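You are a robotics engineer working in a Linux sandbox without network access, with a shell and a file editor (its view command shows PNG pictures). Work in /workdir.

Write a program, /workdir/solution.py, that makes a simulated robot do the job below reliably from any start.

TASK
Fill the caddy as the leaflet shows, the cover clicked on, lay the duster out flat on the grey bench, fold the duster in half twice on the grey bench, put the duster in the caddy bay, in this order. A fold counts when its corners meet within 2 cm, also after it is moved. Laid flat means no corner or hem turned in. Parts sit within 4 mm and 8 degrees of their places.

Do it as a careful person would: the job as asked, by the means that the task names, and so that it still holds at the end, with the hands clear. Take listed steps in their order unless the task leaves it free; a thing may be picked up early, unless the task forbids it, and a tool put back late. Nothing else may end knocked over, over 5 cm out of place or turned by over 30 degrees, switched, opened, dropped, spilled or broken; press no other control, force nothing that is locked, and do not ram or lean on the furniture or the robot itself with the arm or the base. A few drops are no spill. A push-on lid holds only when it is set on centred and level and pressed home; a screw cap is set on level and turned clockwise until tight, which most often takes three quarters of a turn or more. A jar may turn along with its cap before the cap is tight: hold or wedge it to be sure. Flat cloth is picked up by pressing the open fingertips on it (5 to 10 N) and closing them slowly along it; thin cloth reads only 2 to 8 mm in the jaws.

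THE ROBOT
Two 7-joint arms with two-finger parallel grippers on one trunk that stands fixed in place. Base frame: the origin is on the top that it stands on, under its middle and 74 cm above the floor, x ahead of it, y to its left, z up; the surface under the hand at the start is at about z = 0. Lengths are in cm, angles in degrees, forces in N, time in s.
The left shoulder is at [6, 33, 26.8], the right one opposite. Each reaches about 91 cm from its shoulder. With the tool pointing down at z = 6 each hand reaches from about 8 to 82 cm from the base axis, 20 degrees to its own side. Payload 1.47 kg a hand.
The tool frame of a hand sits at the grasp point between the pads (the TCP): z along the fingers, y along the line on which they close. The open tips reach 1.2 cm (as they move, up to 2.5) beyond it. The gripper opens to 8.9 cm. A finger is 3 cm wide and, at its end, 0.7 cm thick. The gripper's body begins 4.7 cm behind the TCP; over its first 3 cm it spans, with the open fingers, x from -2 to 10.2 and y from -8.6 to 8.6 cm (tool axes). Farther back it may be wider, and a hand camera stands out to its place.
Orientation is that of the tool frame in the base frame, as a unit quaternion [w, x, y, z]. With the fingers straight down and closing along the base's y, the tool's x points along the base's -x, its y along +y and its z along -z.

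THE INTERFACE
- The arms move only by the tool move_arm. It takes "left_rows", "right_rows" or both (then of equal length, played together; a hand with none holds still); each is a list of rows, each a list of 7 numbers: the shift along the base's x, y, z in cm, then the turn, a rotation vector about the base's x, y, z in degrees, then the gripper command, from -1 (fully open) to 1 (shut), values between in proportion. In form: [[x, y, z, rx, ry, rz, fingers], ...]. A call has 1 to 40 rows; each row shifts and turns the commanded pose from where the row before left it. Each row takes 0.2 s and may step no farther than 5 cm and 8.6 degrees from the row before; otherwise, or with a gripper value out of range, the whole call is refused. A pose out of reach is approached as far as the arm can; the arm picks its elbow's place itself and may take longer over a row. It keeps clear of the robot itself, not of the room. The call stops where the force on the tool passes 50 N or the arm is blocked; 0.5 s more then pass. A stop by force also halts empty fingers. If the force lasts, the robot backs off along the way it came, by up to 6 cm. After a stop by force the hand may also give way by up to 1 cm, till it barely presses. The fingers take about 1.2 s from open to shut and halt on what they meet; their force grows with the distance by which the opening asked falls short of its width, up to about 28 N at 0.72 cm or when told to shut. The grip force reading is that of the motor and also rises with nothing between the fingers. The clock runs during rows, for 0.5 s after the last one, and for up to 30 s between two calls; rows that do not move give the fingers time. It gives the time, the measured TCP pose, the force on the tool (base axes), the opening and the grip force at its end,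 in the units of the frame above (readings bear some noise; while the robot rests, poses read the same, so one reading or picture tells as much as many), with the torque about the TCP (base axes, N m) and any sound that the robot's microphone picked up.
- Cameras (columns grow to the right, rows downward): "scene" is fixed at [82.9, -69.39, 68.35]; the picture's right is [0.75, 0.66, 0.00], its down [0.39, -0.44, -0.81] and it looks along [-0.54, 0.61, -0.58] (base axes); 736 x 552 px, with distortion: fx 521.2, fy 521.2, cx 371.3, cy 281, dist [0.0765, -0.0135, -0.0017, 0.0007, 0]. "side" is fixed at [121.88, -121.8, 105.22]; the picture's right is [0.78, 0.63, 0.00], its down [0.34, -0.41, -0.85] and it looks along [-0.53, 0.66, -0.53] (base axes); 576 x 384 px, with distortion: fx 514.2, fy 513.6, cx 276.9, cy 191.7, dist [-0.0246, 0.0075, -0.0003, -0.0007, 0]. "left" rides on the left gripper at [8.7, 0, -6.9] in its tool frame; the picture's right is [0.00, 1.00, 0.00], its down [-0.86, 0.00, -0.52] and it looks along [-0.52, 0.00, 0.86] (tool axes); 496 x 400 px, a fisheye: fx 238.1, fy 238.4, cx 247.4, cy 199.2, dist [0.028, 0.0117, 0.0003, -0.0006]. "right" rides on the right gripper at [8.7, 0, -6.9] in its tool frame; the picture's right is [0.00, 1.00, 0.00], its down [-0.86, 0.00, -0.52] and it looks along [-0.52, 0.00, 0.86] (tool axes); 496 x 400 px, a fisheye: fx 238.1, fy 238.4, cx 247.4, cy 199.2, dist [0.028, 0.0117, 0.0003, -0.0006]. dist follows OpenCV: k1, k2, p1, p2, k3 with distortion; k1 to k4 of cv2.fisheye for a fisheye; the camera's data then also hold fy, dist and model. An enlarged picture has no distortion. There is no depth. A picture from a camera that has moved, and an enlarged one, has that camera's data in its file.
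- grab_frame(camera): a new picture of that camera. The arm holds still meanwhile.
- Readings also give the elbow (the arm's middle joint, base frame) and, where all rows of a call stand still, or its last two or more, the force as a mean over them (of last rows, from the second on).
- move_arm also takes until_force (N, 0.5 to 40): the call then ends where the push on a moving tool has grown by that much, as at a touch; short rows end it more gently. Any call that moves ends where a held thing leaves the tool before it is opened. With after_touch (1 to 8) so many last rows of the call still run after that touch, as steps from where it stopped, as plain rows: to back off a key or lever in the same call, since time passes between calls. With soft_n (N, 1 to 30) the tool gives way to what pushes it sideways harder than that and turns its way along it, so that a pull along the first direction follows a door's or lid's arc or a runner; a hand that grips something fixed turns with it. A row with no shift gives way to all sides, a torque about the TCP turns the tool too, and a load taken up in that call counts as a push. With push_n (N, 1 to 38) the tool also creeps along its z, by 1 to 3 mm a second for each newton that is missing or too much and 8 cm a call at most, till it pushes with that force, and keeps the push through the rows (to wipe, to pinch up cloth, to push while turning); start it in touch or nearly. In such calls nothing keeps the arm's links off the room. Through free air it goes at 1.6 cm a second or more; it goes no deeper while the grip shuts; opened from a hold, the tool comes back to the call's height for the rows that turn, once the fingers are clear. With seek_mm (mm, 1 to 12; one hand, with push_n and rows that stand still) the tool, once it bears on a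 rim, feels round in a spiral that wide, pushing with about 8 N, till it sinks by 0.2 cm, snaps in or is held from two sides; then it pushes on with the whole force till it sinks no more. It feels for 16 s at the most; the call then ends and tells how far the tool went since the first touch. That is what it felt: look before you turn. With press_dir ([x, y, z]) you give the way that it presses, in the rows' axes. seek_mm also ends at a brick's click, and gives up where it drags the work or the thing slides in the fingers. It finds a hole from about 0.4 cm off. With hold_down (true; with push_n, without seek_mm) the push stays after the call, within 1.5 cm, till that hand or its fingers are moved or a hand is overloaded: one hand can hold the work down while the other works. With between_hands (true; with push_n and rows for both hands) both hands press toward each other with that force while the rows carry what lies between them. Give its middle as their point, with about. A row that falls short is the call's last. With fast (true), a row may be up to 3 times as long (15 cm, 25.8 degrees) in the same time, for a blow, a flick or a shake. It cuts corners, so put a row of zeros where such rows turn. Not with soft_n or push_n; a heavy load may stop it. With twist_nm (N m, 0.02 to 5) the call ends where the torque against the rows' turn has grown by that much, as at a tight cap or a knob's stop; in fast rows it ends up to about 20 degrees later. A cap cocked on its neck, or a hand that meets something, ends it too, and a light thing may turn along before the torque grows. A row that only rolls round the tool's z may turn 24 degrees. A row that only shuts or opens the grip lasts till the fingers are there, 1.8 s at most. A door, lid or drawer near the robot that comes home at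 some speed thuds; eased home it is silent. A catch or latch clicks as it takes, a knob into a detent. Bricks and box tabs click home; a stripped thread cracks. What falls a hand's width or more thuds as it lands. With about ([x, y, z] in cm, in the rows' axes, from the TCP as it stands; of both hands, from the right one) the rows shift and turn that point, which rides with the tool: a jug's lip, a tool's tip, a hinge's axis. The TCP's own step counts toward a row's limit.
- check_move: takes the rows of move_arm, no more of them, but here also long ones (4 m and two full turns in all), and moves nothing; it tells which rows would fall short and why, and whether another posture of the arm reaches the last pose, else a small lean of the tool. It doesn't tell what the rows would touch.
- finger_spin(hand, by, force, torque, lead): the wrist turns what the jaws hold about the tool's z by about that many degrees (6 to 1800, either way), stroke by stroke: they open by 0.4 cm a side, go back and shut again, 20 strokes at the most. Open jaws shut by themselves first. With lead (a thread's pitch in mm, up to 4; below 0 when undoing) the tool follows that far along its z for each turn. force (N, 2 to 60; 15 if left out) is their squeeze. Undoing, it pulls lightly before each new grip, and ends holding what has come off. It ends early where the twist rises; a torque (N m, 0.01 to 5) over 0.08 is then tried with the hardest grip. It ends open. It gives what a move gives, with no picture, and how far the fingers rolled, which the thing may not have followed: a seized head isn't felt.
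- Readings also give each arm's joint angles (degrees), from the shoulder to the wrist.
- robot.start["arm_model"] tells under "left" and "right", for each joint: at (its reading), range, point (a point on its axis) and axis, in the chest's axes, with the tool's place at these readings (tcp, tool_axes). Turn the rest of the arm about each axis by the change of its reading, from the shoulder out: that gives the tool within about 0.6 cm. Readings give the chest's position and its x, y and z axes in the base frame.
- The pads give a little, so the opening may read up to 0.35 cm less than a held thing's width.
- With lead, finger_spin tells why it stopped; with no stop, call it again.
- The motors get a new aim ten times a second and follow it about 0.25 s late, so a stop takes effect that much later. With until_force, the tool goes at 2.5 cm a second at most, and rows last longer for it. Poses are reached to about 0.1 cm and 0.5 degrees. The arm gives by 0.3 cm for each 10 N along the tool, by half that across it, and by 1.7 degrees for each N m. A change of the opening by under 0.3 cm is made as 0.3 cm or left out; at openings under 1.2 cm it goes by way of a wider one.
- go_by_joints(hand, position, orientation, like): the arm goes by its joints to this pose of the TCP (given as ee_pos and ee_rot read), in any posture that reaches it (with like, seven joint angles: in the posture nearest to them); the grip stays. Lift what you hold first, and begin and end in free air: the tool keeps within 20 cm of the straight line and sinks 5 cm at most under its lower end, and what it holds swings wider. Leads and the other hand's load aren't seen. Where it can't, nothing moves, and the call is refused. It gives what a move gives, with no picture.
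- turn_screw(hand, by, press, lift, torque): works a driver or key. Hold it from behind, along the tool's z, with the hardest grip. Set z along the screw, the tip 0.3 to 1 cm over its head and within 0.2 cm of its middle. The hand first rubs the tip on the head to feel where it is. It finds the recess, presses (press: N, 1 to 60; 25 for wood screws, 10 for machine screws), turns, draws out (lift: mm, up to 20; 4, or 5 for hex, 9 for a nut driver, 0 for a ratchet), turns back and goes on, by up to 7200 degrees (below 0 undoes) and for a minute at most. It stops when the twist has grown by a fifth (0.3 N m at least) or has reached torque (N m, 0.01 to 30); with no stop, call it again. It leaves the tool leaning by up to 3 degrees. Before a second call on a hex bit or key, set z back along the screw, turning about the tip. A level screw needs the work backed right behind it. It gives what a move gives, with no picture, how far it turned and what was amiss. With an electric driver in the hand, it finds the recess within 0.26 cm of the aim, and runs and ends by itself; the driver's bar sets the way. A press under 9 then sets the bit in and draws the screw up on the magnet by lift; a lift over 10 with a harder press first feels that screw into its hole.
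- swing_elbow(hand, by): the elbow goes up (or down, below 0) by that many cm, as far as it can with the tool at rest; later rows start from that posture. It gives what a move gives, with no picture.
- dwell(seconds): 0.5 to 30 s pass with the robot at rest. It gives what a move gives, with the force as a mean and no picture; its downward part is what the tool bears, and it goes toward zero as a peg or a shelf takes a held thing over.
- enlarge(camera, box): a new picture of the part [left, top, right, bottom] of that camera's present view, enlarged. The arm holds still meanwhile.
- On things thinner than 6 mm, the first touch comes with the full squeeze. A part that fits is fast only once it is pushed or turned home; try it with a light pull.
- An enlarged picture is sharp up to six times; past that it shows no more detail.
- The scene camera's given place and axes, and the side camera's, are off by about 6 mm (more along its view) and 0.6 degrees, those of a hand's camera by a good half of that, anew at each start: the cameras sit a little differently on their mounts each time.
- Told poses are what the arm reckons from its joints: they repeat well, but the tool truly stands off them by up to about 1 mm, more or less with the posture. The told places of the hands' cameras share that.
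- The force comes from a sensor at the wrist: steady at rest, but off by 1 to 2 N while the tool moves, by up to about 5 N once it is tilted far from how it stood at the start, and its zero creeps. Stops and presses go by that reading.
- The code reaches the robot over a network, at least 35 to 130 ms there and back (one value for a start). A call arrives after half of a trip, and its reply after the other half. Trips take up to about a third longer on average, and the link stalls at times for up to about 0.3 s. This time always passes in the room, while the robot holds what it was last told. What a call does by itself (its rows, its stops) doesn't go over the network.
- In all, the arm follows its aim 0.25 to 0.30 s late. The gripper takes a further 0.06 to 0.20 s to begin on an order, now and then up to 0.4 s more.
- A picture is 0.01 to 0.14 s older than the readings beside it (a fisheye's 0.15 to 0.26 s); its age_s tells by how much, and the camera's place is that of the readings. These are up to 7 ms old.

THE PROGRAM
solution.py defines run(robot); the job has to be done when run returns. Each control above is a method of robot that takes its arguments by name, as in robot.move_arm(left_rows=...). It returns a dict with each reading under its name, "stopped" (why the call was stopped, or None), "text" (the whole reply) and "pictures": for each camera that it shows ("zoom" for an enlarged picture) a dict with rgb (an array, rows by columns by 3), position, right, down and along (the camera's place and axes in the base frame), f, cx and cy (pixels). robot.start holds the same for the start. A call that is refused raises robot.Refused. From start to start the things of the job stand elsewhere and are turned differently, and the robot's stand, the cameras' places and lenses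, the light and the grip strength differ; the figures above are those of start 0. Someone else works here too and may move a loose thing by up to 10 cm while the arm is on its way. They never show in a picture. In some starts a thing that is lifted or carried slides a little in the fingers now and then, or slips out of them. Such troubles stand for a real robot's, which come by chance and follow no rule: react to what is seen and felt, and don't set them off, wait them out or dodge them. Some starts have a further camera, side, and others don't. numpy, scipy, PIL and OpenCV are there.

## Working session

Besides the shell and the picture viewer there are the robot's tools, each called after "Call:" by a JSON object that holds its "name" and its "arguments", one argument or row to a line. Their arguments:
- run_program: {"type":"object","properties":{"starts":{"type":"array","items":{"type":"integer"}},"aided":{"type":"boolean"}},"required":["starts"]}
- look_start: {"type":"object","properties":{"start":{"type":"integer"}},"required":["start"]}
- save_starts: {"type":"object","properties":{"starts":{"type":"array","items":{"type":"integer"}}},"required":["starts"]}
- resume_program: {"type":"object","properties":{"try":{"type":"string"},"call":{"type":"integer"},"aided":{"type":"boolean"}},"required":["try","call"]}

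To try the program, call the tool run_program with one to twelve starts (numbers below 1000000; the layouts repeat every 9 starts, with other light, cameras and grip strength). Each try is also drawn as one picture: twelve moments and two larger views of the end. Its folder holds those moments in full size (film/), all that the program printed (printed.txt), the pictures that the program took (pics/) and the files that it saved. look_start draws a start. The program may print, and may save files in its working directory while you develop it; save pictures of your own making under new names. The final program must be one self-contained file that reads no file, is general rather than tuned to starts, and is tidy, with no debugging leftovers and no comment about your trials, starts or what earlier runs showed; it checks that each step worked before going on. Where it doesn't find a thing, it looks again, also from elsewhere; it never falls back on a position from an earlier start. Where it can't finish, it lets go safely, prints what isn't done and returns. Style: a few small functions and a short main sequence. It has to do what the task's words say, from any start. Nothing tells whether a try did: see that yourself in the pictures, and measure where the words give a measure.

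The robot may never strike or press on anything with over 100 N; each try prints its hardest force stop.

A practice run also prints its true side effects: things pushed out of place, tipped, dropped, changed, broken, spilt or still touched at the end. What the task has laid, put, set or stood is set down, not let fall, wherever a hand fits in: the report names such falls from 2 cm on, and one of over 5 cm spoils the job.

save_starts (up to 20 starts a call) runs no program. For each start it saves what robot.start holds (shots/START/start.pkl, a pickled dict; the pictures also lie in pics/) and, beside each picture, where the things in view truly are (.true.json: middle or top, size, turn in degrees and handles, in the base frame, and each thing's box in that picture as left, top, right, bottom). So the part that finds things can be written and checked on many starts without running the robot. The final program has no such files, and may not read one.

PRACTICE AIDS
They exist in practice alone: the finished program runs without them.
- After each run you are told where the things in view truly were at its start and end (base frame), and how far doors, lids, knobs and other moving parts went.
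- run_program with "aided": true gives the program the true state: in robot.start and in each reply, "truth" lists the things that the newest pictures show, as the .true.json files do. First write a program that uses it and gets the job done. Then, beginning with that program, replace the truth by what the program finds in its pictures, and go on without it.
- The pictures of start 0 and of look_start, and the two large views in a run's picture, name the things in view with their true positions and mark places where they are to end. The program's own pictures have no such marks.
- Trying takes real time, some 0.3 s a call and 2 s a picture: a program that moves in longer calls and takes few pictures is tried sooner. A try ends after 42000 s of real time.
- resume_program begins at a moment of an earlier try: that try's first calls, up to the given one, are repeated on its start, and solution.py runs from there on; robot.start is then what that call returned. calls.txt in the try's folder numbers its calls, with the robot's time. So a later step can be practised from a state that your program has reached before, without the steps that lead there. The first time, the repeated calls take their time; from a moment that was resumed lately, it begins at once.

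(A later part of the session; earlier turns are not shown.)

```bash
cd /workdir && cat src/g_duster.py src/h_fold.py src/z_main.py
```

```text
# ---------------------------------------------------------------- seeing the duster

SIDE = 29.6
PITCH = .25


def evenly(points):
    """Points PITCH cm apart round a closed line."""
    points = np.vstack([points, points[:1]])
    marks = np.r_[0, np.cumsum(np.linalg.norm(np.diff(points, axis=0), axis=1))]
    return np.stack([np.interp(np.arange(0, marks[-1], PITCH), marks, values) for values in points.T], 1)


def trace(views, around, radius):
    """The outline, on the bench, of the largest yellow patch that the views agree on."""
    across = np.arange(-radius, radius, radius / 250)
    grid = np.stack(np.meshgrid(around[0] + across, around[1] + across, [.3]), -1)[:, :, 0]
    cuts = []
    for view in views:
        ray = view.local(grid)
        above_fingers = ray[..., 1] < .16 * ray[..., 2]
        cuts.append(np.where(above_fingers, view.read('yellow', view.project(grid)), np.nan))
    mask = (np.fmin.reduce(cuts) > .5) & (np.isfinite(cuts).sum(0) > 1)
    lines = cv2.findContours(mask.astype(np.uint8), cv2.RETR_EXTERNAL, cv2.CHAIN_APPROX_NONE)[0]
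    line = max(lines, key=cv2.contourArea, default=[])
    if len(line) * radius / 250 < SIDE:
        return None
    return evenly(gaussian_filter(grid[line[::-1, 0, 1], line[::-1, 0, 0]] * (1, 1, 0), (1, 0), mode='wrap'))


def middle(outline):
    return (outline.min(0) + outline.max(0)) / 2


def see_duster(eyes):
    """The duster's outline, counter-clockwise, and the views. It is looked for where it was last, then all over."""
    for place in [eyes.duster, eyes.duster, (30, 0, 0), (35, 30, 0), (30, -30, 0)]:
        for _ in range(3):
            views = eyes.look(np.array(place), 52, 3, distance=48)
            outline = trace(views, place, 30)
            if outline is None:
                break
            seen_whole = np.linalg.norm(outline - place, axis=1).max() < 25
            place = eyes.duster = middle(outline)
            if seen_whole:
                return outline, views
    raise Setback('the duster is not to be found')


def box_of(outline, along):
    """The corners of the quadrangle that an outline follows, and how far it strays from it.

    They run counter-clockwise; the side from the first to the second is the one that faces along the direction.
    """
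    corners = np.c_[cv2.boxPoints(cv2.minAreaRect(outline[:, :2].astype(np.float32))), np.zeros(4)]
    corners = np.roll(corners, -np.argmax(unit(corners + np.roll(corners, -1, 0) - 2 * corners.mean(0)) @ along), 0)
    for band in (2, 1):
        sides = []
        for start, end in zip(corners, np.roll(corners, -1, 0)):
            way = unit(end - start)
            share, off = (outline - start) @ way / np.linalg.norm(end - start), (outline - start) @ np.cross(way, UP)
            near = outline[(np.abs(share - .5) < .45) & (np.abs(off) < band), :2]
            if len(near) < 10:
                return corners, np.inf
            dx, dy, x, y = cv2.fitLine(near, cv2.DIST_HUBER, .2, .01, .01)[:, 0]
            sides.append(np.cross((x, y, 1), (x + dx, y + dy, 1)))
        corners = np.cross(np.roll(sides, 1, 0), sides)
        corners = corners / corners[:, 2:] * (1, 1, 0)
    apart = np.linalg.norm(evenly(corners)[:, None] - outline, axis=2)
    return corners, max(apart.min(0).max(), apart.min(1).max())


def creasing(views, corners):
    """How strongly dark lines, as of a hem that is turned back, show on top of the twice folded duster."""
    shares = np.linspace(0, 1, 150)[:, None]
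    grid = np.linspace(corners[0] + shares * (corners[1] - corners[0]), corners[3] + shares * (corners[2] - corners[3]), 150)
    strengths = []
    for view in views:
        columns, rows = view.project(grid + 2.5 * UP).T
        shade = map_coordinates(np.log(view.rgb[..., :2].sum(2)), [rows, columns], order=1, mode='nearest')
        strengths.append(np.percentile((gaussian_filter(shade, 3.5) - gaussian_filter(shade, 1))[25:-25, 25:-25], 99.5))
    return np.median(strengths)


def corner_near(view, guess, ahead, outward):
    """Where a corner that lies flat near a guess is, its two edges facing these ways."""
    steps = np.arange(-4, 4, .1)[:, None]
    for way, other in ((ahead, outward), (outward, ahead)):
        band = guess + .3 * UP + steps * way + steps[10:25, None] * other
        guess = guess + (8 * np.mean(view.read('yellow', view.project(band)) > .5) - 4) * way
    return guess


def tips_of(outline):
    """The outline's pointed places: how like a corner each is, where it is, and the ways that its edges run."""
    def edges_at(length):
        return [unit(np.roll(outline, k * int(length / PITCH), 0) - outline) for k in (-1, 1)]

    def angles(length):
        ahead, behind = edges_at(length)
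        return np.degrees(np.arctan2(np.cross(ahead, behind)[:, 2], (ahead * behind).sum(1))) % 360

    sharp, wide, ways = angles(1), angles(3), edges_at(4.5)
    blend = (sharp + wide) / 2
    for k in np.nonzero((blend == minimum_filter1d(blend, int(5 / PITCH), mode='wrap')) & (blend < 145))[0]:
        yield -(abs(sharp[k] - 95) + abs(wide[k] - 90)) / 40, outline[k], [way[k] for way in ways]


def lanes(eyes):
    """The best free squares between the things on the bench: cost, middle and direction away from the robot."""
    rims, found = {}, []
    for name, piece in (('caddy', SHAPES['caddy'][0]), ('board', SHAPES['board'][1])):
        p, axes = eyes.poses[name]
        rims[name] = evenly(p + piece.points[[0, 2, 6, 4]] @ axes.T)[::4] * (1, 1, 0)
    feet = [(*arm.shoulder[:2], 7) for arm in eyes.rig.arms.values()] + [post[:3] for post in MAST]
    rims['robot'] = np.array([(x, y, 0) + r * heading(a) for x, y, r in feet for a in range(0, 360, 30)])
    bench = ConvexHull(np.vstack(list(rims.values()))[:, :2]).equations
    middles = np.array(list(product(range(15, 60), range(-30, 31), [0.])))
    for yaw in bearing(eyes.poses['caddy'][1][:, 0]) + np.arange(0, 360, 7.5):
        if heading(yaw)[0] < .45:
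            continue
        axes = turn(UP, yaw)
        room = {name: np.abs((rim - middles[:, None]) @ axes).max(2).min(1) - SIDE / 2 for name, rim in rims.items()}
        over = (middles[:, :2] @ bench[:, :2].T + bench[:, 2] + np.abs(bench[:, :2] @ axes[:2]).sum(1) * SIDE / 2).max(1)
        cost = np.maximum(over - 3, 0) + sum(weight * np.maximum(wish - room[name], 0) for name, wish, weight in (
            ('board', 1, 3), ('caddy', 1.5, 3), ('caddy', 6, .1), ('robot', 16, .3)))
        found.append((cost.min(), middles[cost.argmin()], heading(yaw)))
    return sorted(found, key=lambda lane: lane[0])[:6]


# ---------------------------------------------------------------- handling the duster

PINCH = 4.5
BITE = .3
HELD = PINCH + BITE - .3
LAYER = .45
LOW = 1.5
SMOOTH = 4
DRAG = 23.8
LANDING = {'left': (-.6, -.7, 0), 'right': (-.2, -.7, 0)}
SHORT = 4.9
BAY = np.array([4, 0, .6])
# The duster's sides after no, one and two folds, and how far its outline may stray from them.
SIZES = [((SIDE, SIDE), 1), ((30, 14.7), 2), ((14.8, 14.8), 2.3)]
OVER_RIM = [(-13, 29, 0, 0), (-13, 11, 0, 0), (-7.5, 7, 0, 0), (-2, 5.2, 0, 0), (.8, 4.4, 0, 0), (0, 3, 0, 0), (0, .8, 0, 0),
            (3.4, 1.5, 0, 8.7), (3.4, 15, 0, 8.7)]
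TRAIL = [(-2, 36, 0, 0), (-8, 32, 0, 0), (3, 17, 0, 0), (15, 2, 0, 0), (15, -.3, 0, 0), (17, 1.5, 0, 4), (17, 15, 0, 4)]
HOLDS = list(product((1, -1), (0, -12, 12, -24, 24)))
ROLLS = {True: [(15, 0), (40, 0)], False: [(15, 0), (30, -15)]}
MILD = [hold for hold in HOLDS if abs(hold[1]) < 20]


def across(outward, side, tilt):
    """Tool axes that close along a direction, with the camera on one side or the other."""
    return down(bearing(outward) + 90 * side, tilt)


def ways_along(origin, ahead, axes, steps):
    """Waypoints for the fingertips, each given as distance ahead, height, forward lean of the wrist and opening."""
    return [by_tips(origin + far * ahead + z * UP, lean(bearing(ahead), roll) @ axes, width) for far, z, roll, width in steps]


def pinch_ways(hem, outward, hold, width=PINCH, bite=BITE):
    """Four waypoints: down onto the cloth with the outer finger just inside a hem, and up again shut."""
    return ways_along(hem - bite * outward, -outward, across(outward, *hold),
                      [(9, 18, 0, width), (width / 2, 5, 0, width), (width / 2, .5, 0, width), (width - .3, 3.5, 0, 0)])


def set_down_ways(hem, outward, axes, z):
    """Nine waypoints that put a pinched hem down at a place, undo the pinch and stroke its pleat out."""
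    return ways_along(hem - HELD * outward, outward, axes,
                      [(-1, z + 1.5, 0, 0), (0, z, 0, 0), (0, -.3, 0, 0), (2.3, z, 0, 5), (2.3, 5, 0, 5),
                       (-3.2, 5, 0, 1.3), (-3.2, .2, 0, 1.3), (0, .5, 0, 7.7), (0, 15, 0, 7.7)])


def trail_ways(hem, ahead, axes, roll):
    """Four waypoints that trail the hanging duster ahead, its lower hem coming to lie at a place."""
    return ways_along(hem, ahead, axes, [(3, 33, roll, 0), (-2, 27, roll, 0), (4, 23.3, roll, 0), (20, 6.5, 0, 0)])


def part(stroke, first, last=None):
    return {hand: path[first:last] for hand, path in stroke.items()}


def rub(rig, stroke, force):
    """Presses the fingertips on the cloth at a waypoint, and opens or shuts them along it for the next one.

    The hand shifts meanwhile, so that the inner finger stays put.
    """
    rig.move(part(stroke, 0, 1), .5, until_force=3)
    first, last = min(map(rig.width, stroke)), max(next(iter(stroke.values()))[1][2], .5)
    widths = np.r_[np.arange(first, max(last, 1.2), np.copysign(.45, last - first)), [last] * 4]
    rows = {}
    for hand, (here, there, *_) in stroke.items():
        way = unit(at_height(there[0] - here[0], 0))
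        rows[hand] = [[0, 0, 0, 0, 0, 0, here[2]]] * 7 + [
            [*way * abs(now - then) / 2 + (tip_length(now) - tip_length(then)) * UP, 0, 0, 0, now * (now > 1.2)]
            for then, now in zip(widths, widths[1:])]
    rig.play(rows, push_n=force, press_dir=[0, 0, -1])


def pinch(rig, stroke, layers):
    """Takes up so many layers of cloth by a stroke's first waypoints."""
    rig.move(part(stroke, 1, 2))
    rub(rig, part(stroke, 2), 10)
    if any(not LAYER * (layers - .5) < rig.width(hand) < 3 for hand in stroke):
        rig.grip(stroke, PINCH)
        raise Setback('the pinch missed the cloth')


def lay(rig, stroke):
    """Takes the cloth through a stroke whose last three waypoints let go of it."""
    rig.move(part(stroke, 0, -3), 1.5, LAYER / 2)
    rig.move(part(stroke, -3, -2), .4)
    rig.move(part(stroke, -2), 2)


def lay_pressed(rig, stroke):
    """Takes the cloth through a stroke, and undoes the pinch with the fingertips pressed on it."""
    rig.move(part(stroke, 0, -3), 1.5, LAYER / 2)
    rub(rig, part(stroke, -3), SMOOTH)
    rig.move(part(stroke, -1))


def lay_smooth(rig, stroke):
    """Takes the cloth through a stroke that ends with setting its hem down."""
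    lay_pressed(rig, part(stroke, 0, -4))
    lay_pressed(rig, part(stroke, -4))


def spread_paths(corner, inward, along, hem, ahead, asides):
    """The (cost, path) options for a hand that takes a corner, with the trailing at each of two distances aside."""
    for hold, later, (roll, last) in product(HOLDS, HOLDS, ROLLS[ahead[0] > 0]):
        axes = lean(bearing(ahead), last) @ across(ahead, *later)
        path = pinch_ways(corner + 1.5 * along, -inward, hold)
        path += ways_along(corner + 1.5 * along, inward, path[0][1], [(7, 13, 0, 0)])
        narrow, wide = (trail_ways(hem + aside, ahead, axes, roll) + set_down_ways(hem + aside + SIDE * ahead, ahead, axes, LOW)
                        for aside in asides)
        path = [(*wide[0][:2], PINCH)] + path[1:] + narrow + narrow[3::-1] + wide
        twist = Rotation.from_matrix(axes @ path[1][1].T).magnitude()
        if twist < 2.6:
            yield twist + 2 * (hold[0] != later[0]) + (abs(hold[1]) + abs(later[1]) + roll / 4 + abs(last)) / 40, path


def spreads(rig, squares, tips):
    """The strokes that could lay the duster out by the two ends of a hem, on the best of the squares that will do."""
    (_, first, (onward, first_in)), (_, second, (second_in, back)) = tips
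    corners = (first, first_in, onward), (second, second_in, back)
    narrow = np.linalg.norm(np.subtract(*(corner + HELD * inward + 1.5 * along for corner, inward, along in corners))) / 2
    options = []
    for (cost, place, away), sign in product(squares, (1, -1)):
        ahead, left = sign * away, np.cross(UP, away)
        if len(options) < 80 and unit(np.cross(second - first, UP)) @ ahead > -.4:
            paths = {hand: list(spread_paths(*corner, place - SIDE / 2 * ahead, ahead,
                                             np.outer([np.clip(narrow - .5, 7, 12), 14], side * left)))
                     for hand, side, corner in zip(HANDS, (1, -1), corners[::-sign])}
            options += [(cost + extra, stroke, place, ahead) for extra, stroke in rig.pairs(paths)]
    return options


def spread(rig, eyes, options):
    """Lifts the duster with both hands, pulls it taut between them and lays it out."""
    _, stroke, place, ahead = rig.take_up(options)
    pinch(rig, stroke, 1)
    eyes.duster, eyes.trailed = place, ahead
    rig.move(part(stroke, 3, 6), 2.5, LAYER / 2)
    rig.move(part(stroke, 22, 23), .4, LAYER / 2, until_force=2)
    narrow, wide = (np.linalg.norm(stroke['left'][k][0] - stroke['right'][k][0]) for k in (5, 22))
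    share = max(np.linalg.norm(rig.pose('left')[0] - rig.pose('right')[0]) - .6 - narrow, 0) / (wide - narrow)
    lay_smooth(rig, {h: [between(*ways, share) for ways in zip(path[6:18], path[23:])] for h, path in stroke.items()})


def first_fold_paths(corner, inward, along, hem, away):
    """The (cost, path) options for a hand that lifts a far corner, trails the duster out upside down and doubles it back."""
    for (side, tilt), later, (roll, last) in product(HOLDS, HOLDS, ROLLS[False]):
        axes = across(away, *later)
        path = pinch_ways(corner + 1.5 * along, -inward, (side, tilt))
        path += ways_along(corner + 1.5 * along, inward, path[0][1], [(7, 13, 0, 0)])
        path += trail_ways(hem, -away, lean(bearing(-away), last) @ axes, roll)
        path += ways_along(hem, -away, axes, [(DRAG, 4, last, 0), (20.8, 6.8, last, 0), (14.3, 9, 0, 0), (9, 7.5, 0, 0)])
        if side == later[0]:
            yield (abs(tilt) + abs(later[1]) + roll / 4 + abs(last)) / 40, path + set_down_ways(hem, away, axes, LOW + LAYER)


def first_folds(rig, squares, corners):
    """The strokes that could fold the flat duster."""
    options = []
    for cost, place, away in squares:
        far = np.roll(corners, -np.argmax((corners + np.roll(corners, -1, 0)) @ away), 0)
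        hem, aside = place + 12.8 * away, (np.linalg.norm(far[1] - far[0]) / 2 - 1.55) * np.cross(UP, away)
        if len(options) < 120:
            strip = place + [(0, -16, 0), (15, -16, 0), (15, 16, 0), (0, 16, 0)] @ turn(UP, bearing(away)).T
            cost += 3 * (rig.choose(second_folds(strip)) is None)
            paths = {hand: list(first_fold_paths(far[k], unit(far[3 - k] - far[k]), unit(far[1 - k] - far[k]), hem + side * aside, away))
                     for hand, side, k in zip(HANDS, (1, -1), (1, 0))}
            options += [(cost + extra, stroke, hem, away, aside) for extra, stroke in rig.pairs(paths)]
    return options


def fold_once(rig, eyes, corners):
    """Folds the flat duster, looking on the way where its lower corners lie. Gives the way that the hems face."""
    _, stroke, hem, away, aside = rig.take_up(first_folds(rig, lanes(eyes), corners))
    pinch(rig, stroke, 1)
    rig.move(part(stroke, 3, 13), 1.5, LAYER / 2)
    left, right = (corner_near(eyes.shoot(hand), hem + side * SIDE / 2 * unit(aside), away, side * unit(aside))
                   for hand, side in zip(HANDS, (1, -1)))
    if abs(np.linalg.norm(left - right) - SIDE) < 1.5:
        hem, aside = (left + right) / 2, unit(left - right) * np.linalg.norm(aside)
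    lay_smooth(rig, {hand: set_down_ways(hem + side * aside + turn(UP, bearing(away)) @ LANDING[hand], away,
                                         stroke[hand][-1][1], LOW + LAYER) for hand, side in zip(HANDS, (1, -1))})
    return away


def second_folds(corners):
    """The strokes that could fold a strip's third side onto its first, where the pinched hem flips flat as it is let go."""
    start, end = corners[2:].mean(0), corners[:2].mean(0)
    ahead = unit(end - start)
    for hand, (side, tilt), later in product(HANDS, HOLDS, (0, -12, 12)):
        axes = across(-ahead, side, tilt + later)
        path = pinch_ways(start, -ahead, (side, tilt), bite=.8)
        path += ways_along(start, ahead, axes, [(8.6, 7, 12, 0), (15.6, 9.5, 28, 0)])
        path += ways_along(end - SHORT * ahead, ahead, axes,
                           [(-3.3, 7, 35, 0), (0, 3, 35, 0), (-.9, 3.7, 35, 3.2), (2, 7.5, 35, 3.2), (2, 15, 15, 3.2)])
        yield abs(tilt) / 25 + abs(later) / 8, {hand: path}, ahead


def fold_again(rig, corners):
    """Folds the strip. Gives the way that the end which it moved comes to face."""
    _, stroke, way = rig.take_up(second_folds(np.roll(corners, 1, 0)))
    pinch(rig, stroke, 2)
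    lay(rig, part(stroke, 3))
    return way


def sweeps(corners):
    """The strokes that could brush a turned-back hem out toward the first side."""
    ahead = np.cross(unit(corners[1] - corners[0]), UP)
    for hand, hold in product(HANDS, MILD):
        steps = [(-12, 18, 0, 1.5), (-12, 3.8, 0, 1.5), (-8, 3, 0, 1.5), (.5, 2.8, 0, 1.5), (.5, 15, 0, 1.5)]
        yield abs(hold[1]) / 12, {hand: ways_along(.4 * corners[0] + .6 * corners[1], ahead, across(ahead, *hold), steps)}


def carries(rig, cost, hand, lift, paths):
    """The option, if any is safe, of a lifting stroke and the best of some strokes to go on with."""
    now = rig.posture(hand, lift[-1])
    best = rig.choose([(cost + np.abs(rig.posture(hand, path[0]) - now).max() / 120, {hand: path}) for path in paths], ['caddy'])
    return [(best[0], {hand: lift}, best[1])] if best else []


def carry(rig, eyes, options, layers):
    """Lifts the duster with one hand and lays it down elsewhere. Gives the turn that it got."""
    _, lift, onward = rig.take_up(options, ['caddy'])
    pinch(rig, lift, layers)
    rig.move(part(lift, 3), 1.5, LAYER / 2)
    rig.begin(onward)
    hand, = lift
    eyes.duster = at_height(onward[hand][-5][0], 0)
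    lay_pressed(rig, onward)
    return onward[hand][0][1] @ lift[hand][0][1].T


def shelvings(rig, eyes, corners):
    """The ways to lift the folded duster near its first corner and trail it into the bay."""
    along = unit(corners[1] - corners[0])
    hem, outward = corners[0] + 4.2 * along, np.cross(along, UP)
    p, axes = eyes.poses['caddy']
    frames = [axes @ turn(UP, quarter) for quarter in (90, 180, 270)]
    for hand, hold in product(HANDS, MILD):
        lift = pinch_ways(hem, outward, hold, 8.5, 1.3)
        lift += ways_along(hem, -outward, lift[0][1], [(13, 11, 0, 0), (13, 29, 0, 0)])
        yield from carries(rig, abs(hold[1]) / 12, hand, lift, [
            ways_along(p + axes @ BAY + frame @ (-.6, -3.1, 0), frame[:, 0], across(frame[:, 0], *hold), OVER_RIM) for frame in frames])


def hauls(rig, eyes, outline, loose):
    """The ways to lift the top layer alone, best by a loose corner, so that the duster falls open, and trail it over the bench."""
    (_, place, away), *_ = lanes(eyes)
    for (like, corner, (along, inward)), hand, hold in product(tips_of(outline), HANDS, MILD):
        lift = pinch_ways(corner + 2.2 * along, -inward, hold, min(3 + rig.whim / 2, PINCH), .8)
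        lift += ways_along(corner, inward, lift[0][1], [(7, 33, 0, 0)])
        yield from carries(rig, abs(hold[1]) / 12 - like + np.linalg.norm(corner - loose) / 10, hand, lift, [
            ways_along(place, ahead, across(ahead, side, 0), TRAIL)
            for ahead in (turn(UP, 30) @ away, turn(UP, -30) @ away) for side in (1, -1)])


def hem_ends(eyes, outline):
    """Pairs of the outline's pointed places, counter-clockwise, with the doubt that they are the two ends of a hem.

    The hem that trailed in the last laying is the one to trust.
    """
    tips, rated = list(tips_of(outline)), []
    for i, j in permutations(range(len(tips)), 2):
        (one, here, _), (other, there, _) = tips[i], tips[j]
        length = np.linalg.norm(there - here)
        straight = np.linalg.norm(np.linspace(here, there, 20)[:, None] - outline, axis=2).min(1).max() < 2
        passed = sum(max(0, 1 + tip[0] / 1.5) for tip in (tips * 2)[i + 1:j + len(tips) * (j < i)])
        if 14 < length < SIDE + 2:
            rated.append((3 * passed - one - other - 2 * (straight and length > SIDE - 3) + (here + there) @ eyes.trailed / 20
                          + eyes.rig.chance.random() * eyes.rig.whim / 4, (tips[i], tips[j])))
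    return sorted(rated, key=lambda entry: entry[0])


def open_out(rig, eyes, outline, loose, folded):
    """Spreads the duster with both hands or, if it is folded or out of their reach, shakes it out with one."""
    squares, options = lanes(eyes), []
    for doubt, tips in hem_ends(eyes, outline):
        if not folded and all(cost > 3 * doubt + 4 for cost, *_ in options):
            options += [(cost + 3 * doubt, *rest) for cost, *rest in spreads(rig, squares, tips)]
    if options:
        spread(rig, eyes, options)
    else:
        carry(rig, eyes, hauls(rig, eyes, outline, loose), 1)


def tend_duster(rig, eyes, folds):
    """Looks at the duster and takes it one step further; folds lists the directions of those made so far."""
    outline, views = see_duster(eyes)
    corners, stray = box_of(outline, folds[0] if folds else heading(0))
    sides, slack = SIZES[len(folds)]
    stray = max(stray, *np.abs(np.linalg.norm(corners - np.roll(corners, -1, 0), axis=1) - sides * 2))
    creased = len(folds) == 2 and creasing(views, corners) > .08
    p, axes = eyes.poses['caddy']
    if stray > slack or creased and rig.whim > 1:
        open_out(rig, eyes, outline, corners[0], bool(folds))
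        folds.clear()
    elif not folds:
        folds.append(fold_once(rig, eyes, corners))
    elif len(folds) == 1:
        folds.append(fold_again(rig, corners))
    elif creased:
        rig.move(rig.take_up(sweeps(np.roll(corners, 1, 0)), ['caddy'])[1], 1.5)
        raise Setback('a hem was turned back')
    elif np.abs((outline - p) @ axes - BAY).max() > 9.7:
        folds[0] = carry(rig, eyes, shelvings(rig, eyes, corners), 4) @ folds[0]
    else:
        return True
    return False


# ---------------------------------------------------------------- the job

def persist(rig, what, tries, step, *arguments):
    """Repeats a step till it tells that it is done, letting go after each setback."""
    rig.whim = 0
    for _ in range(tries):
        try:
            if step(*arguments):
                return True
            rig.whim = 0
        except (Setback, rig.robot.Refused) as setback:
            print(f'Setback ({what}): {setback}')
            rig.whim += 1
            rig.let_go()
    print(f'Not done: {what}')
    return False


def fill_caddy(rig, eyes):
    return (persist(rig, 'finding the caddy and the board', 4, eyes.survey)
            and all(persist(rig, f'placing the {name}', 8, stow, rig, eyes, name) for name in PARTS))


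def run(robot):
    rig = Rig(robot)
    eyes = Eyes(rig)
    if fill_caddy(rig, eyes):
        persist(rig, 'folding and stowing the duster', 20, tend_duster, rig, eyes, [])
```

```bash
cd /workdir && cat src/c_sight.py src/d_things.py src/e_eyes.py
```

```text
# ---------------------------------------------------------------- pictures

# Hue, its spread and the least strength of each colour, after balancing on the grey bench.
COLOURS = {'red': (0, 11, .33), 'orange': (20, 8.5, .35), 'wood': (33, 7, .18), 'yellow': (46, 9, .3),
           'green': (148, 26, .04), 'teal': (179, 13, .23), 'blue': (203, 12, .27)}


class View:
    """A hand camera's picture. The fix is that camera's shift and turn on its mount."""

    def __init__(self, picture, hand, fix):
        self.picture, self.hand, self.fix = picture, hand, fix
        self.origin = np.array(picture['position'])
        self.axes = np.array([picture['right'], picture['down'], picture['along']])
        rgb = cv2.GaussianBlur(picture['rgb'].astype(np.float32), (0, 0), .8) + 4
        grey = rgb[(rgb.min(2) > .7 * rgb.max(2)) & (rgb.max(2) > 40)]
        if len(grey):
            rgb /= np.median(grey / grey.mean(1, keepdims=True), axis=0)
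        self.rgb, self.maps = rgb, {}

    def local(self, points):
        return ((points - self.origin) @ self.axes.T - self.fix[:3]) @ turn(self.fix[3:], 1)

    def project(self, points):
        ray, picture = self.local(points), self.picture
        scale = 1 / np.maximum(ray[..., 2], 1e-3)
        if picture.get('model') == 'fisheye':
            aside = np.hypot(ray[..., 0], ray[..., 1]) + 1e-9
            angle = np.arctan2(aside, ray[..., 2])
            scale = angle * np.polyval([*picture['dist'][::-1], 1], angle ** 2) / aside
        focus = picture['f'], picture.get('fy', picture['f'])
        return ray[..., :2] * scale[..., None] * focus + (picture['cx'], picture['cy'])

    def likeness(self, colour):
        """A picture that is higher by about 1 where it has this colour."""
        if colour not in self.maps:
            red, green, blue = np.moveaxis(self.rgb, 2, 0)
            if colour == 'white':
                self.maps[colour] = 3.5 * np.log(self.rgb.min(2)) - np.clip(11 * np.log(green / red), 0, 1)
            elif colour == 'dark':
                self.maps[colour] = np.clip(1.6 * np.log(np.median(green) / self.rgb.max(2)) - .8, 0, 1)
            elif colour == 'felt':
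                self.maps[colour] = -2.2 * np.log(self.rgb.max(2)) - 2 * self.likeness('red')
            else:
                hue, spread, strength = COLOURS[colour]
                tint = (red - (green + blue) / 2 + .866j * (green - blue)) / self.rgb.max(2) / np.exp(1j * np.radians(hue))
                self.maps[colour] = (np.clip(tint.real / strength - .5, 0, 1)
                                     * np.clip(2.5 - 2 * np.abs(np.angle(tint, deg=True)) / spread, 0, 1))
        return self.maps[colour]

    def read(self, colour, pixels):
        """The likeness at these pixels, NaN outside the picture."""
        return map_coordinates(self.likeness(colour), [pixels[..., 1], pixels[..., 0]], order=1, cval=np.nan)


class Piece:
    """A convex solid of one colour, in the frame of the thing that it belongs to."""

    def __init__(self, colour, points):
        self.colour, self.points, self.hull = colour, np.array(points), ConvexHull(points)
        self.middle = self.points.mean(0)

    def outline(self, eye):
        """Evenly spaced points on the outline that the eye sees, and its outward normals."""
        front = self.hull.equations @ [*eye, 1] > 0
        facet, corner = np.nonzero(front[:, None] & ~front[self.hull.neighbors])
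        start, end = (self.points[self.hull.simplices[facet, corner - k]] for k in (1, 2))
        normals = np.cross(end - start, start - eye)
        lengths = np.linalg.norm(normals, axis=1) / np.linalg.norm(start - eye, axis=1)
        normals = unit(normals * np.sign((normals * (start - self.middle)).sum(1, keepdims=True)))
        marks = np.r_[0, np.cumsum(lengths)]
        count = int(12 * np.sqrt(marks[-1]))
        share, edge = np.modf(np.interp((np.arange(count) + .5) * marks[-1] / count, marks, np.arange(len(marks))))
        edge = edge.astype(int)
        return start[edge] + share[:, None] * (end - start)[edge], normals[edge]

    def met(self, eye, points):
        """How far along the ray to each point it enters this piece (1 at the point, inf if never)."""
        near, far = self.hull.equations @ [*eye, 1], np.c_[points, np.ones(len(points))] @ self.hull.equations.T
        share = near / (near - far + 1e-12)
        enter, leave = np.where(near > far, share, -np.inf).max(1), np.where(near > far, np.inf, share).min(1)
        return np.where(enter < leave, enter, np.inf)


def barrel(colour, *rings, x=0, y=0):
    return Piece(colour, [radius * heading(a) + (x, y, z) for radius, z in rings for a in range(0, 360, 15)])


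def block(colour, length, width, low, high, x=0, y=0):
    return Piece(colour, list(product((x - length / 2, x + length / 2), (y - width / 2, y + width / 2), (low, high))))


def edges(view, pieces, pose, span):
    """Looks across a thing's outline, span cm each way, for the edges in the picture.

    Gives the outline's points and normals, the edges' offsets from them, and how clear the edges are.
    """
    p, axes = pose
    eye, found = (view.origin - p) @ axes, []
    step = max(.025, .6 * np.linalg.norm(eye) / view.picture['f'], span / 25)
    count = int(np.ceil(span / step))
    offsets = step * np.arange(-count - 3, count + 4)
    for piece in pieces:
        points, normals = piece.outline(eye)
        seen = np.ones(len(points), bool)
        for other in pieces:
            if other is not piece:
                seen &= other.met(eye, points + .15 * normals) > (9 if other.colour == piece.colour else .985)
        points, normals = p + points[seen] @ axes.T, normals[seen] @ axes.T
        line = view.read(piece.colour, view.project(points[:, None] + offsets[:, None] * normals[:, None]))
        drop = sum(weight * (line[:, 3 - k:-3 - k] - line[:, 3 + k:][:, :2 * count + 1])
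                   for k, weight in ((1, .25), (2, .45), (3, .3)))
        best = np.argmax(np.nan_to_num(drop) * (1 - .4 * (offsets[3:-3] / offsets[-4]) ** 2), 1)
        found.append(np.c_[points, normals, offsets[3:-3][best], np.clip(drop[np.arange(len(best)), best], 0, 1)])
    found = np.concatenate(found)
    found = found[np.isfinite(found[:, 7])]
    return found[:, :3], found[:, 3:6], found[:, 6], found[:, 7]


def fit(views, pieces, pose, loose, spans, fixes=()):
    """Moves a pose, and the cameras' fixes if given, till the outlines lie on the pictures' edges.

    loose tells how freely it may shift along and turn about x, y and z. Gives the pose and a score up to 1.
    """
    p, axes = pose
    slack = np.r_[loose, [.3, .3, .3, .35, .35, .35] * len(fixes)]
    moved = np.r_[np.zeros(6), np.ravel(fixes)]
    for span in spans:
        rows, gaps, weights = [], [], []
        centre = p + axes @ pieces[0].middle
        for view in views:
            points, normals, offsets, clear = edges(view, pieces, (p, axes), span)
            levers = np.radians(np.cross(points - centre, normals))
            camera = -np.c_[normals @ view.axes.T, np.radians(np.cross(points - view.origin, normals)) @ view.axes.T]
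            rows.append(np.hstack([normals, levers] + [camera * (fix is view.fix) for fix in fixes]))
            gaps.append(offsets)
            weights.append(clear ** 2)
        rows, gaps, weights = map(np.concatenate, (rows, gaps, weights))
        change, noise = np.zeros(len(slack)), .05 + span / 4
        for _ in range(5):
            trust = weights / (noise ** 2 + (gaps - rows @ change) ** 2) / 5
            change = np.linalg.solve((rows.T * trust) @ rows + np.diag(slack ** -2.), (rows.T * trust) @ gaps - moved / slack ** 2)
        moved += change
        axes = turn(change[3:6], 1) @ axes
        p = centre + change[:3] - axes @ pieces[0].middle
        for k, fix in enumerate(fixes, 1):
            fix[:] = moved[6 * k:6 * k + 6]
    clear = np.concatenate([edges(view, pieces, (p, axes), spans[-1] / 2)[3] for view in views])
    return (p, axes), clear.sum() / max(len(clear), 20)


def spots(views, piece, around, radius, heights):
    """The places where two views agree on a patch of a piece's colour and size, each with its long direction."""
    size = np.median(np.ptp(piece.points, axis=0)) / 2
    step = np.clip(size / 2.5, .3, 1.5)
    across = np.arange(-radius, radius, step)
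    grid = np.stack(np.meshgrid(around[0] + across, around[1] + across, heights, indexing='ij'), -1)
    cuts = np.array([view.read(piece.colour, view.project(grid)) for view in views])
    seen = np.isfinite(cuts)
    cuts = np.where(seen, cuts, np.median(cuts[seen]) if seen.any() else 0)
    inner, outer = (gaussian_filter(cuts, (0, k * size / step, k * size / step, 0)) for k in (.5, 1.3))
    votes, shared = np.sort((inner - outer) * seen, 0)[-2], np.sort(cuts, 0)[-2]
    while votes.max() > .08:
        best = np.unravel_index(votes.argmax(), votes.shape)
        away = grid - grid[best]
        distance = np.linalg.norm(away, axis=3)
        patch = away[(distance < np.ptp(piece.points, axis=0).max() * .8) & (shared > shared[best] - .5)]
        yield grid[best], bearing(np.linalg.eigh(np.cov(patch[:, :2].T, bias=True))[1][:, 1])
        votes[distance < 2.5 * size] = 0

# ---------------------------------------------------------------- things

def marker(colour):
    """The cap, and as much of the barrel as shows above a socket."""
    return [barrel(colour, (.68, 7.4), (.68, 11.1), (.5, 11.25)), barrel('white', (.66, 3.4), (.66, 7.4))]


# Each thing stands on its frame's origin, and is looked for by its first piece.
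SHAPES = {
    'caddy': [block('teal', 28.05, 20.05, 0, .6), block('teal', 20.1, 20.1, 0, 2.55, x=4.05),
              barrel('teal', (2.42, .6), (2.42, 3.9), x=-10, y=6.85),
              barrel('orange', (1.1, .6), (1.1, 4.05), x=-8, y=1.2)],
    'board': [block('wood', 8.4, 2.9, .9, 3.75, x=4.3, y=5), block('green', 20, 20, .2, .9)],
    'bottle': [barrel('blue', (1.87, 0), (1.87, 8.25), (1.3, 8.55)), barrel('white', (1.1, 8.55), (1.1, 9.8), (.67, 11.4))],
    'cover': [barrel('white', (1.45, 3.3), (1.45, 3.35))],
    'black marker': marker('dark'),
    'orange marker': marker('orange'),
    'eraser': [block('red', 6.9, 3.55, .7, 3.15), block('felt', 6.9, 3.5, 0, .7)],
}
# The ways in which a thing can lie besides upright, as turns about its x and y.
TUMBLES = {'bottle': [(0, 90)], 'black marker': [(0, 90)], 'orange marker': [(0, 90)],
           'eraser': [(90, 0), (180, 0), (0, 90)]}
# The score from which a fit counts.
SURE = {'caddy': .55, 'board': .45, 'bottle': .5, 'cover': .82, 'black marker': .53, 'orange marker': .53, 'eraser': .47}
FLAT = (3, 3, .01, .01, .01, 20)
LEVEL = (2, 2, 2, .01, .01, 20)
FREE = (2, 2, 2, 20, 20, 20)


def find(views, name, around, radius):
    """The pose of a thing that best fits the views, and its score."""
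    pieces, best = SHAPES[name], (None, 0)
    spans = np.geomspace(max(np.ptp(piece.points) for piece in pieces) / 4 + .3, .2, 7)
    fixed = name in ('caddy', 'board')
    heights = pieces[0].middle[2:] if fixed else np.arange(.7, 13)
    for place, long_way in islice(spots(views, pieces[0], around, radius, heights), 12 if pieces[0].colour == 'dark' else 5):
        for tumble, yaw, loose in product([(0, 0)] + TUMBLES.get(name, []), (long_way, long_way + 180),
                                          [FLAT] if fixed else [LEVEL, FREE]):
            axes = turn(UP, yaw) @ turn((*tumble, 0), 1)
            pose, score = fit(views, pieces, (place - axes @ pieces[0].middle, axes), loose, spans)
            if min((pose[0] + piece.points @ pose[1].T)[:, 2].min() for piece in pieces) < -.7:
                continue
            if score - .04 * (loose is FREE) > best[1]:
                best = pose, score - .04 * (loose is FREE)
    return best


def posts_of(name, pose):
    """Posts that cover a thing."""
    for piece in SHAPES[name]:
        points = pose[0] + piece.points @ pose[1].T
        ways = np.linalg.eigh(np.cov(points[:, :2].T))[1]
        radius, length = np.ptp(points[:, :2] @ ways, axis=0) / 2
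        if points[:, 2].max() > 1:
            for along in np.linspace(radius - length, length - radius, round(2 * length / radius - 1)):
                yield *points.mean(0)[:2] + along * ways[:, 1], radius, points[:, 2].max()


class Eyes:
    """Looks with the hands' cameras, and keeps the poses of the things found."""

    def __init__(self, rig):
        self.rig, self.poses, self.looks = rig, {}, 0
        self.duster, self.trailed = np.array([30., 0, 0]), np.zeros(3)
        self.fix = {h: np.zeros(6) for h in HANDS}
        self.first = {h: (rig.pose(h), self.shoot(h)) for h in HANDS}

    def shoot(self, hand, target=None, span=None):
        """The hand camera's whole view, or an enlarged one of span cm round a target."""
        if span is None:
            return View(self.rig.robot.grab_frame(camera=hand)['pictures'][hand], hand, self.fix[hand])
        (then, first), now = self.first[hand], self.rig.pose(hand)
        point, size = then[0] + then[1] @ now[1].T @ (target - now[0]), np.array(first.rgb.shape[1::-1])
        half = min(first.picture['f'] * np.arctan(span / 2 / np.linalg.norm(point - first.origin)), size[1] / 2 - 10)
        middle = np.clip(first.project(point), half, size - 1 - half)
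        box = np.r_[middle - half, middle + half].astype(int).tolist()
        return View(self.rig.robot.enlarge(camera=hand, box=box)['pictures']['zoom'], hand, self.fix[hand])

    def look(self, target, span=None, count=2, hands=HANDS, distance=38):
        """Views of a place from different sides, and from others at each call."""
        views, taken, self.looks = [], [], self.looks + 1
        for _ in range(count):
            options = []
            for hand, yaw, tilt in product(hands, range(0, 360, 30), (-10, 10, 30)):
                axes = down(yaw, tilt)
                p = target - axes @ ((8.7, 0, -6.9) + distance * np.array([-.33, 0, .945]))
                cost = (sum(3 * max(0, heading(yaw) @ heading(other) + .5) for other in taken) + (tilt + 10) / 30
                        + heading(yaw) @ heading(137 * self.looks) / 3)
                if p[0] > 12 and abs(p[1]) < 55:
                    options.append((cost, {hand: [(p, axes, OPEN)]}, hand, yaw))
            _, _, hand, yaw = self.rig.take_up(options)
            taken.append(yaw)
            views.append(self.shoot(hand, target, span))
        return views

    def note(self, name, pose):
        self.poses[name], self.rig.posts[name] = pose, list(posts_of(name, pose))

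    def survey(self):
        """Finds the caddy and the board, and from the caddy's outline how the cameras sit on the hands."""
        views = [view for hand, y in zip(HANDS, (20, -20))
                 for view in self.look(np.array([33, y, 0]), hands=[hand], distance=50)]
        for name in ('caddy', 'board'):
            pose, score = find(views, name, (35, 0), 65)
            if score < SURE[name] / 2:
                raise Setback(f'the {name} is not in sight')
            self.note(name, pose)
        pose = self.poses['caddy']
        views = [view for hand in HANDS for view in self.look(pose[0], 42, 3, [hand])]
        pose, score = fit(views, SHAPES['caddy'], pose, FLAT, [1.5, 1, .6, .3, .2, .15], list(self.fix.values()))
        if score < SURE['caddy']:
            raise Setback('the caddy is not clear to see')
        self.note('caddy', pose)
        self.search('board', [], [self.poses['board'][0]])
        return True

    def spot(self, names, place):
        """Looks round a place, notes those of the things that lie there, and tells which they are."""
        views = self.look(at_height(place, 3), 36)
        fits = {name: find(views, name, place, 17) for name in names}
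        found = [name for name in names if fits[name][1] > SURE[name]]
        for name in found:
            self.note(name, fits[name][0])
        return found

    def search(self, name, others, places):
        """Looks for a thing at likely places, then all over the bench."""
        grid = sorted(product((18, 38, 58), range(-40, 41, 20)), key=lambda p: np.hypot(*(p - places[0][:2])))
        for place in places * 2 + grid:
            try:
                if name in self.spot([name, *others], place):
                    return
            except (Setback, self.rig.robot.Refused):
                continue
        raise Setback(f'the {name} is not to be found')

    def review_caddy(self):
        """Looks at the caddy's seats and notes where it now stands. Gives the views."""
        pose = self.poses['caddy']
        views = self.look(pose[0] + pose[1] @ (-8, 0, 4), 38)
        pose, score = fit(views, SHAPES['caddy'], pose, FLAT, [3, 2, 1, .6, .3, .2, .15])
        if score > SURE['caddy']:
            self.note('caddy', pose)
        else:
            self.search('caddy', [], [pose[0]])
        return views

    def confirm(self, hand, name):
        """Checks from where the hand is that a thing has stayed in its place."""
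        pieces, (p, axes) = SHAPES[name], self.poses[name]
        view = self.shoot(hand, p + axes @ pieces[0].middle, 12 + np.ptp(pieces[0].points))
        pose, score = fit([view], pieces, (p, axes), FLAT, [1, .6, .3, .2])
        if score < .3 or np.linalg.norm(pose[0] - p) > .65:
            raise Setback(f'the {name} has moved')
```

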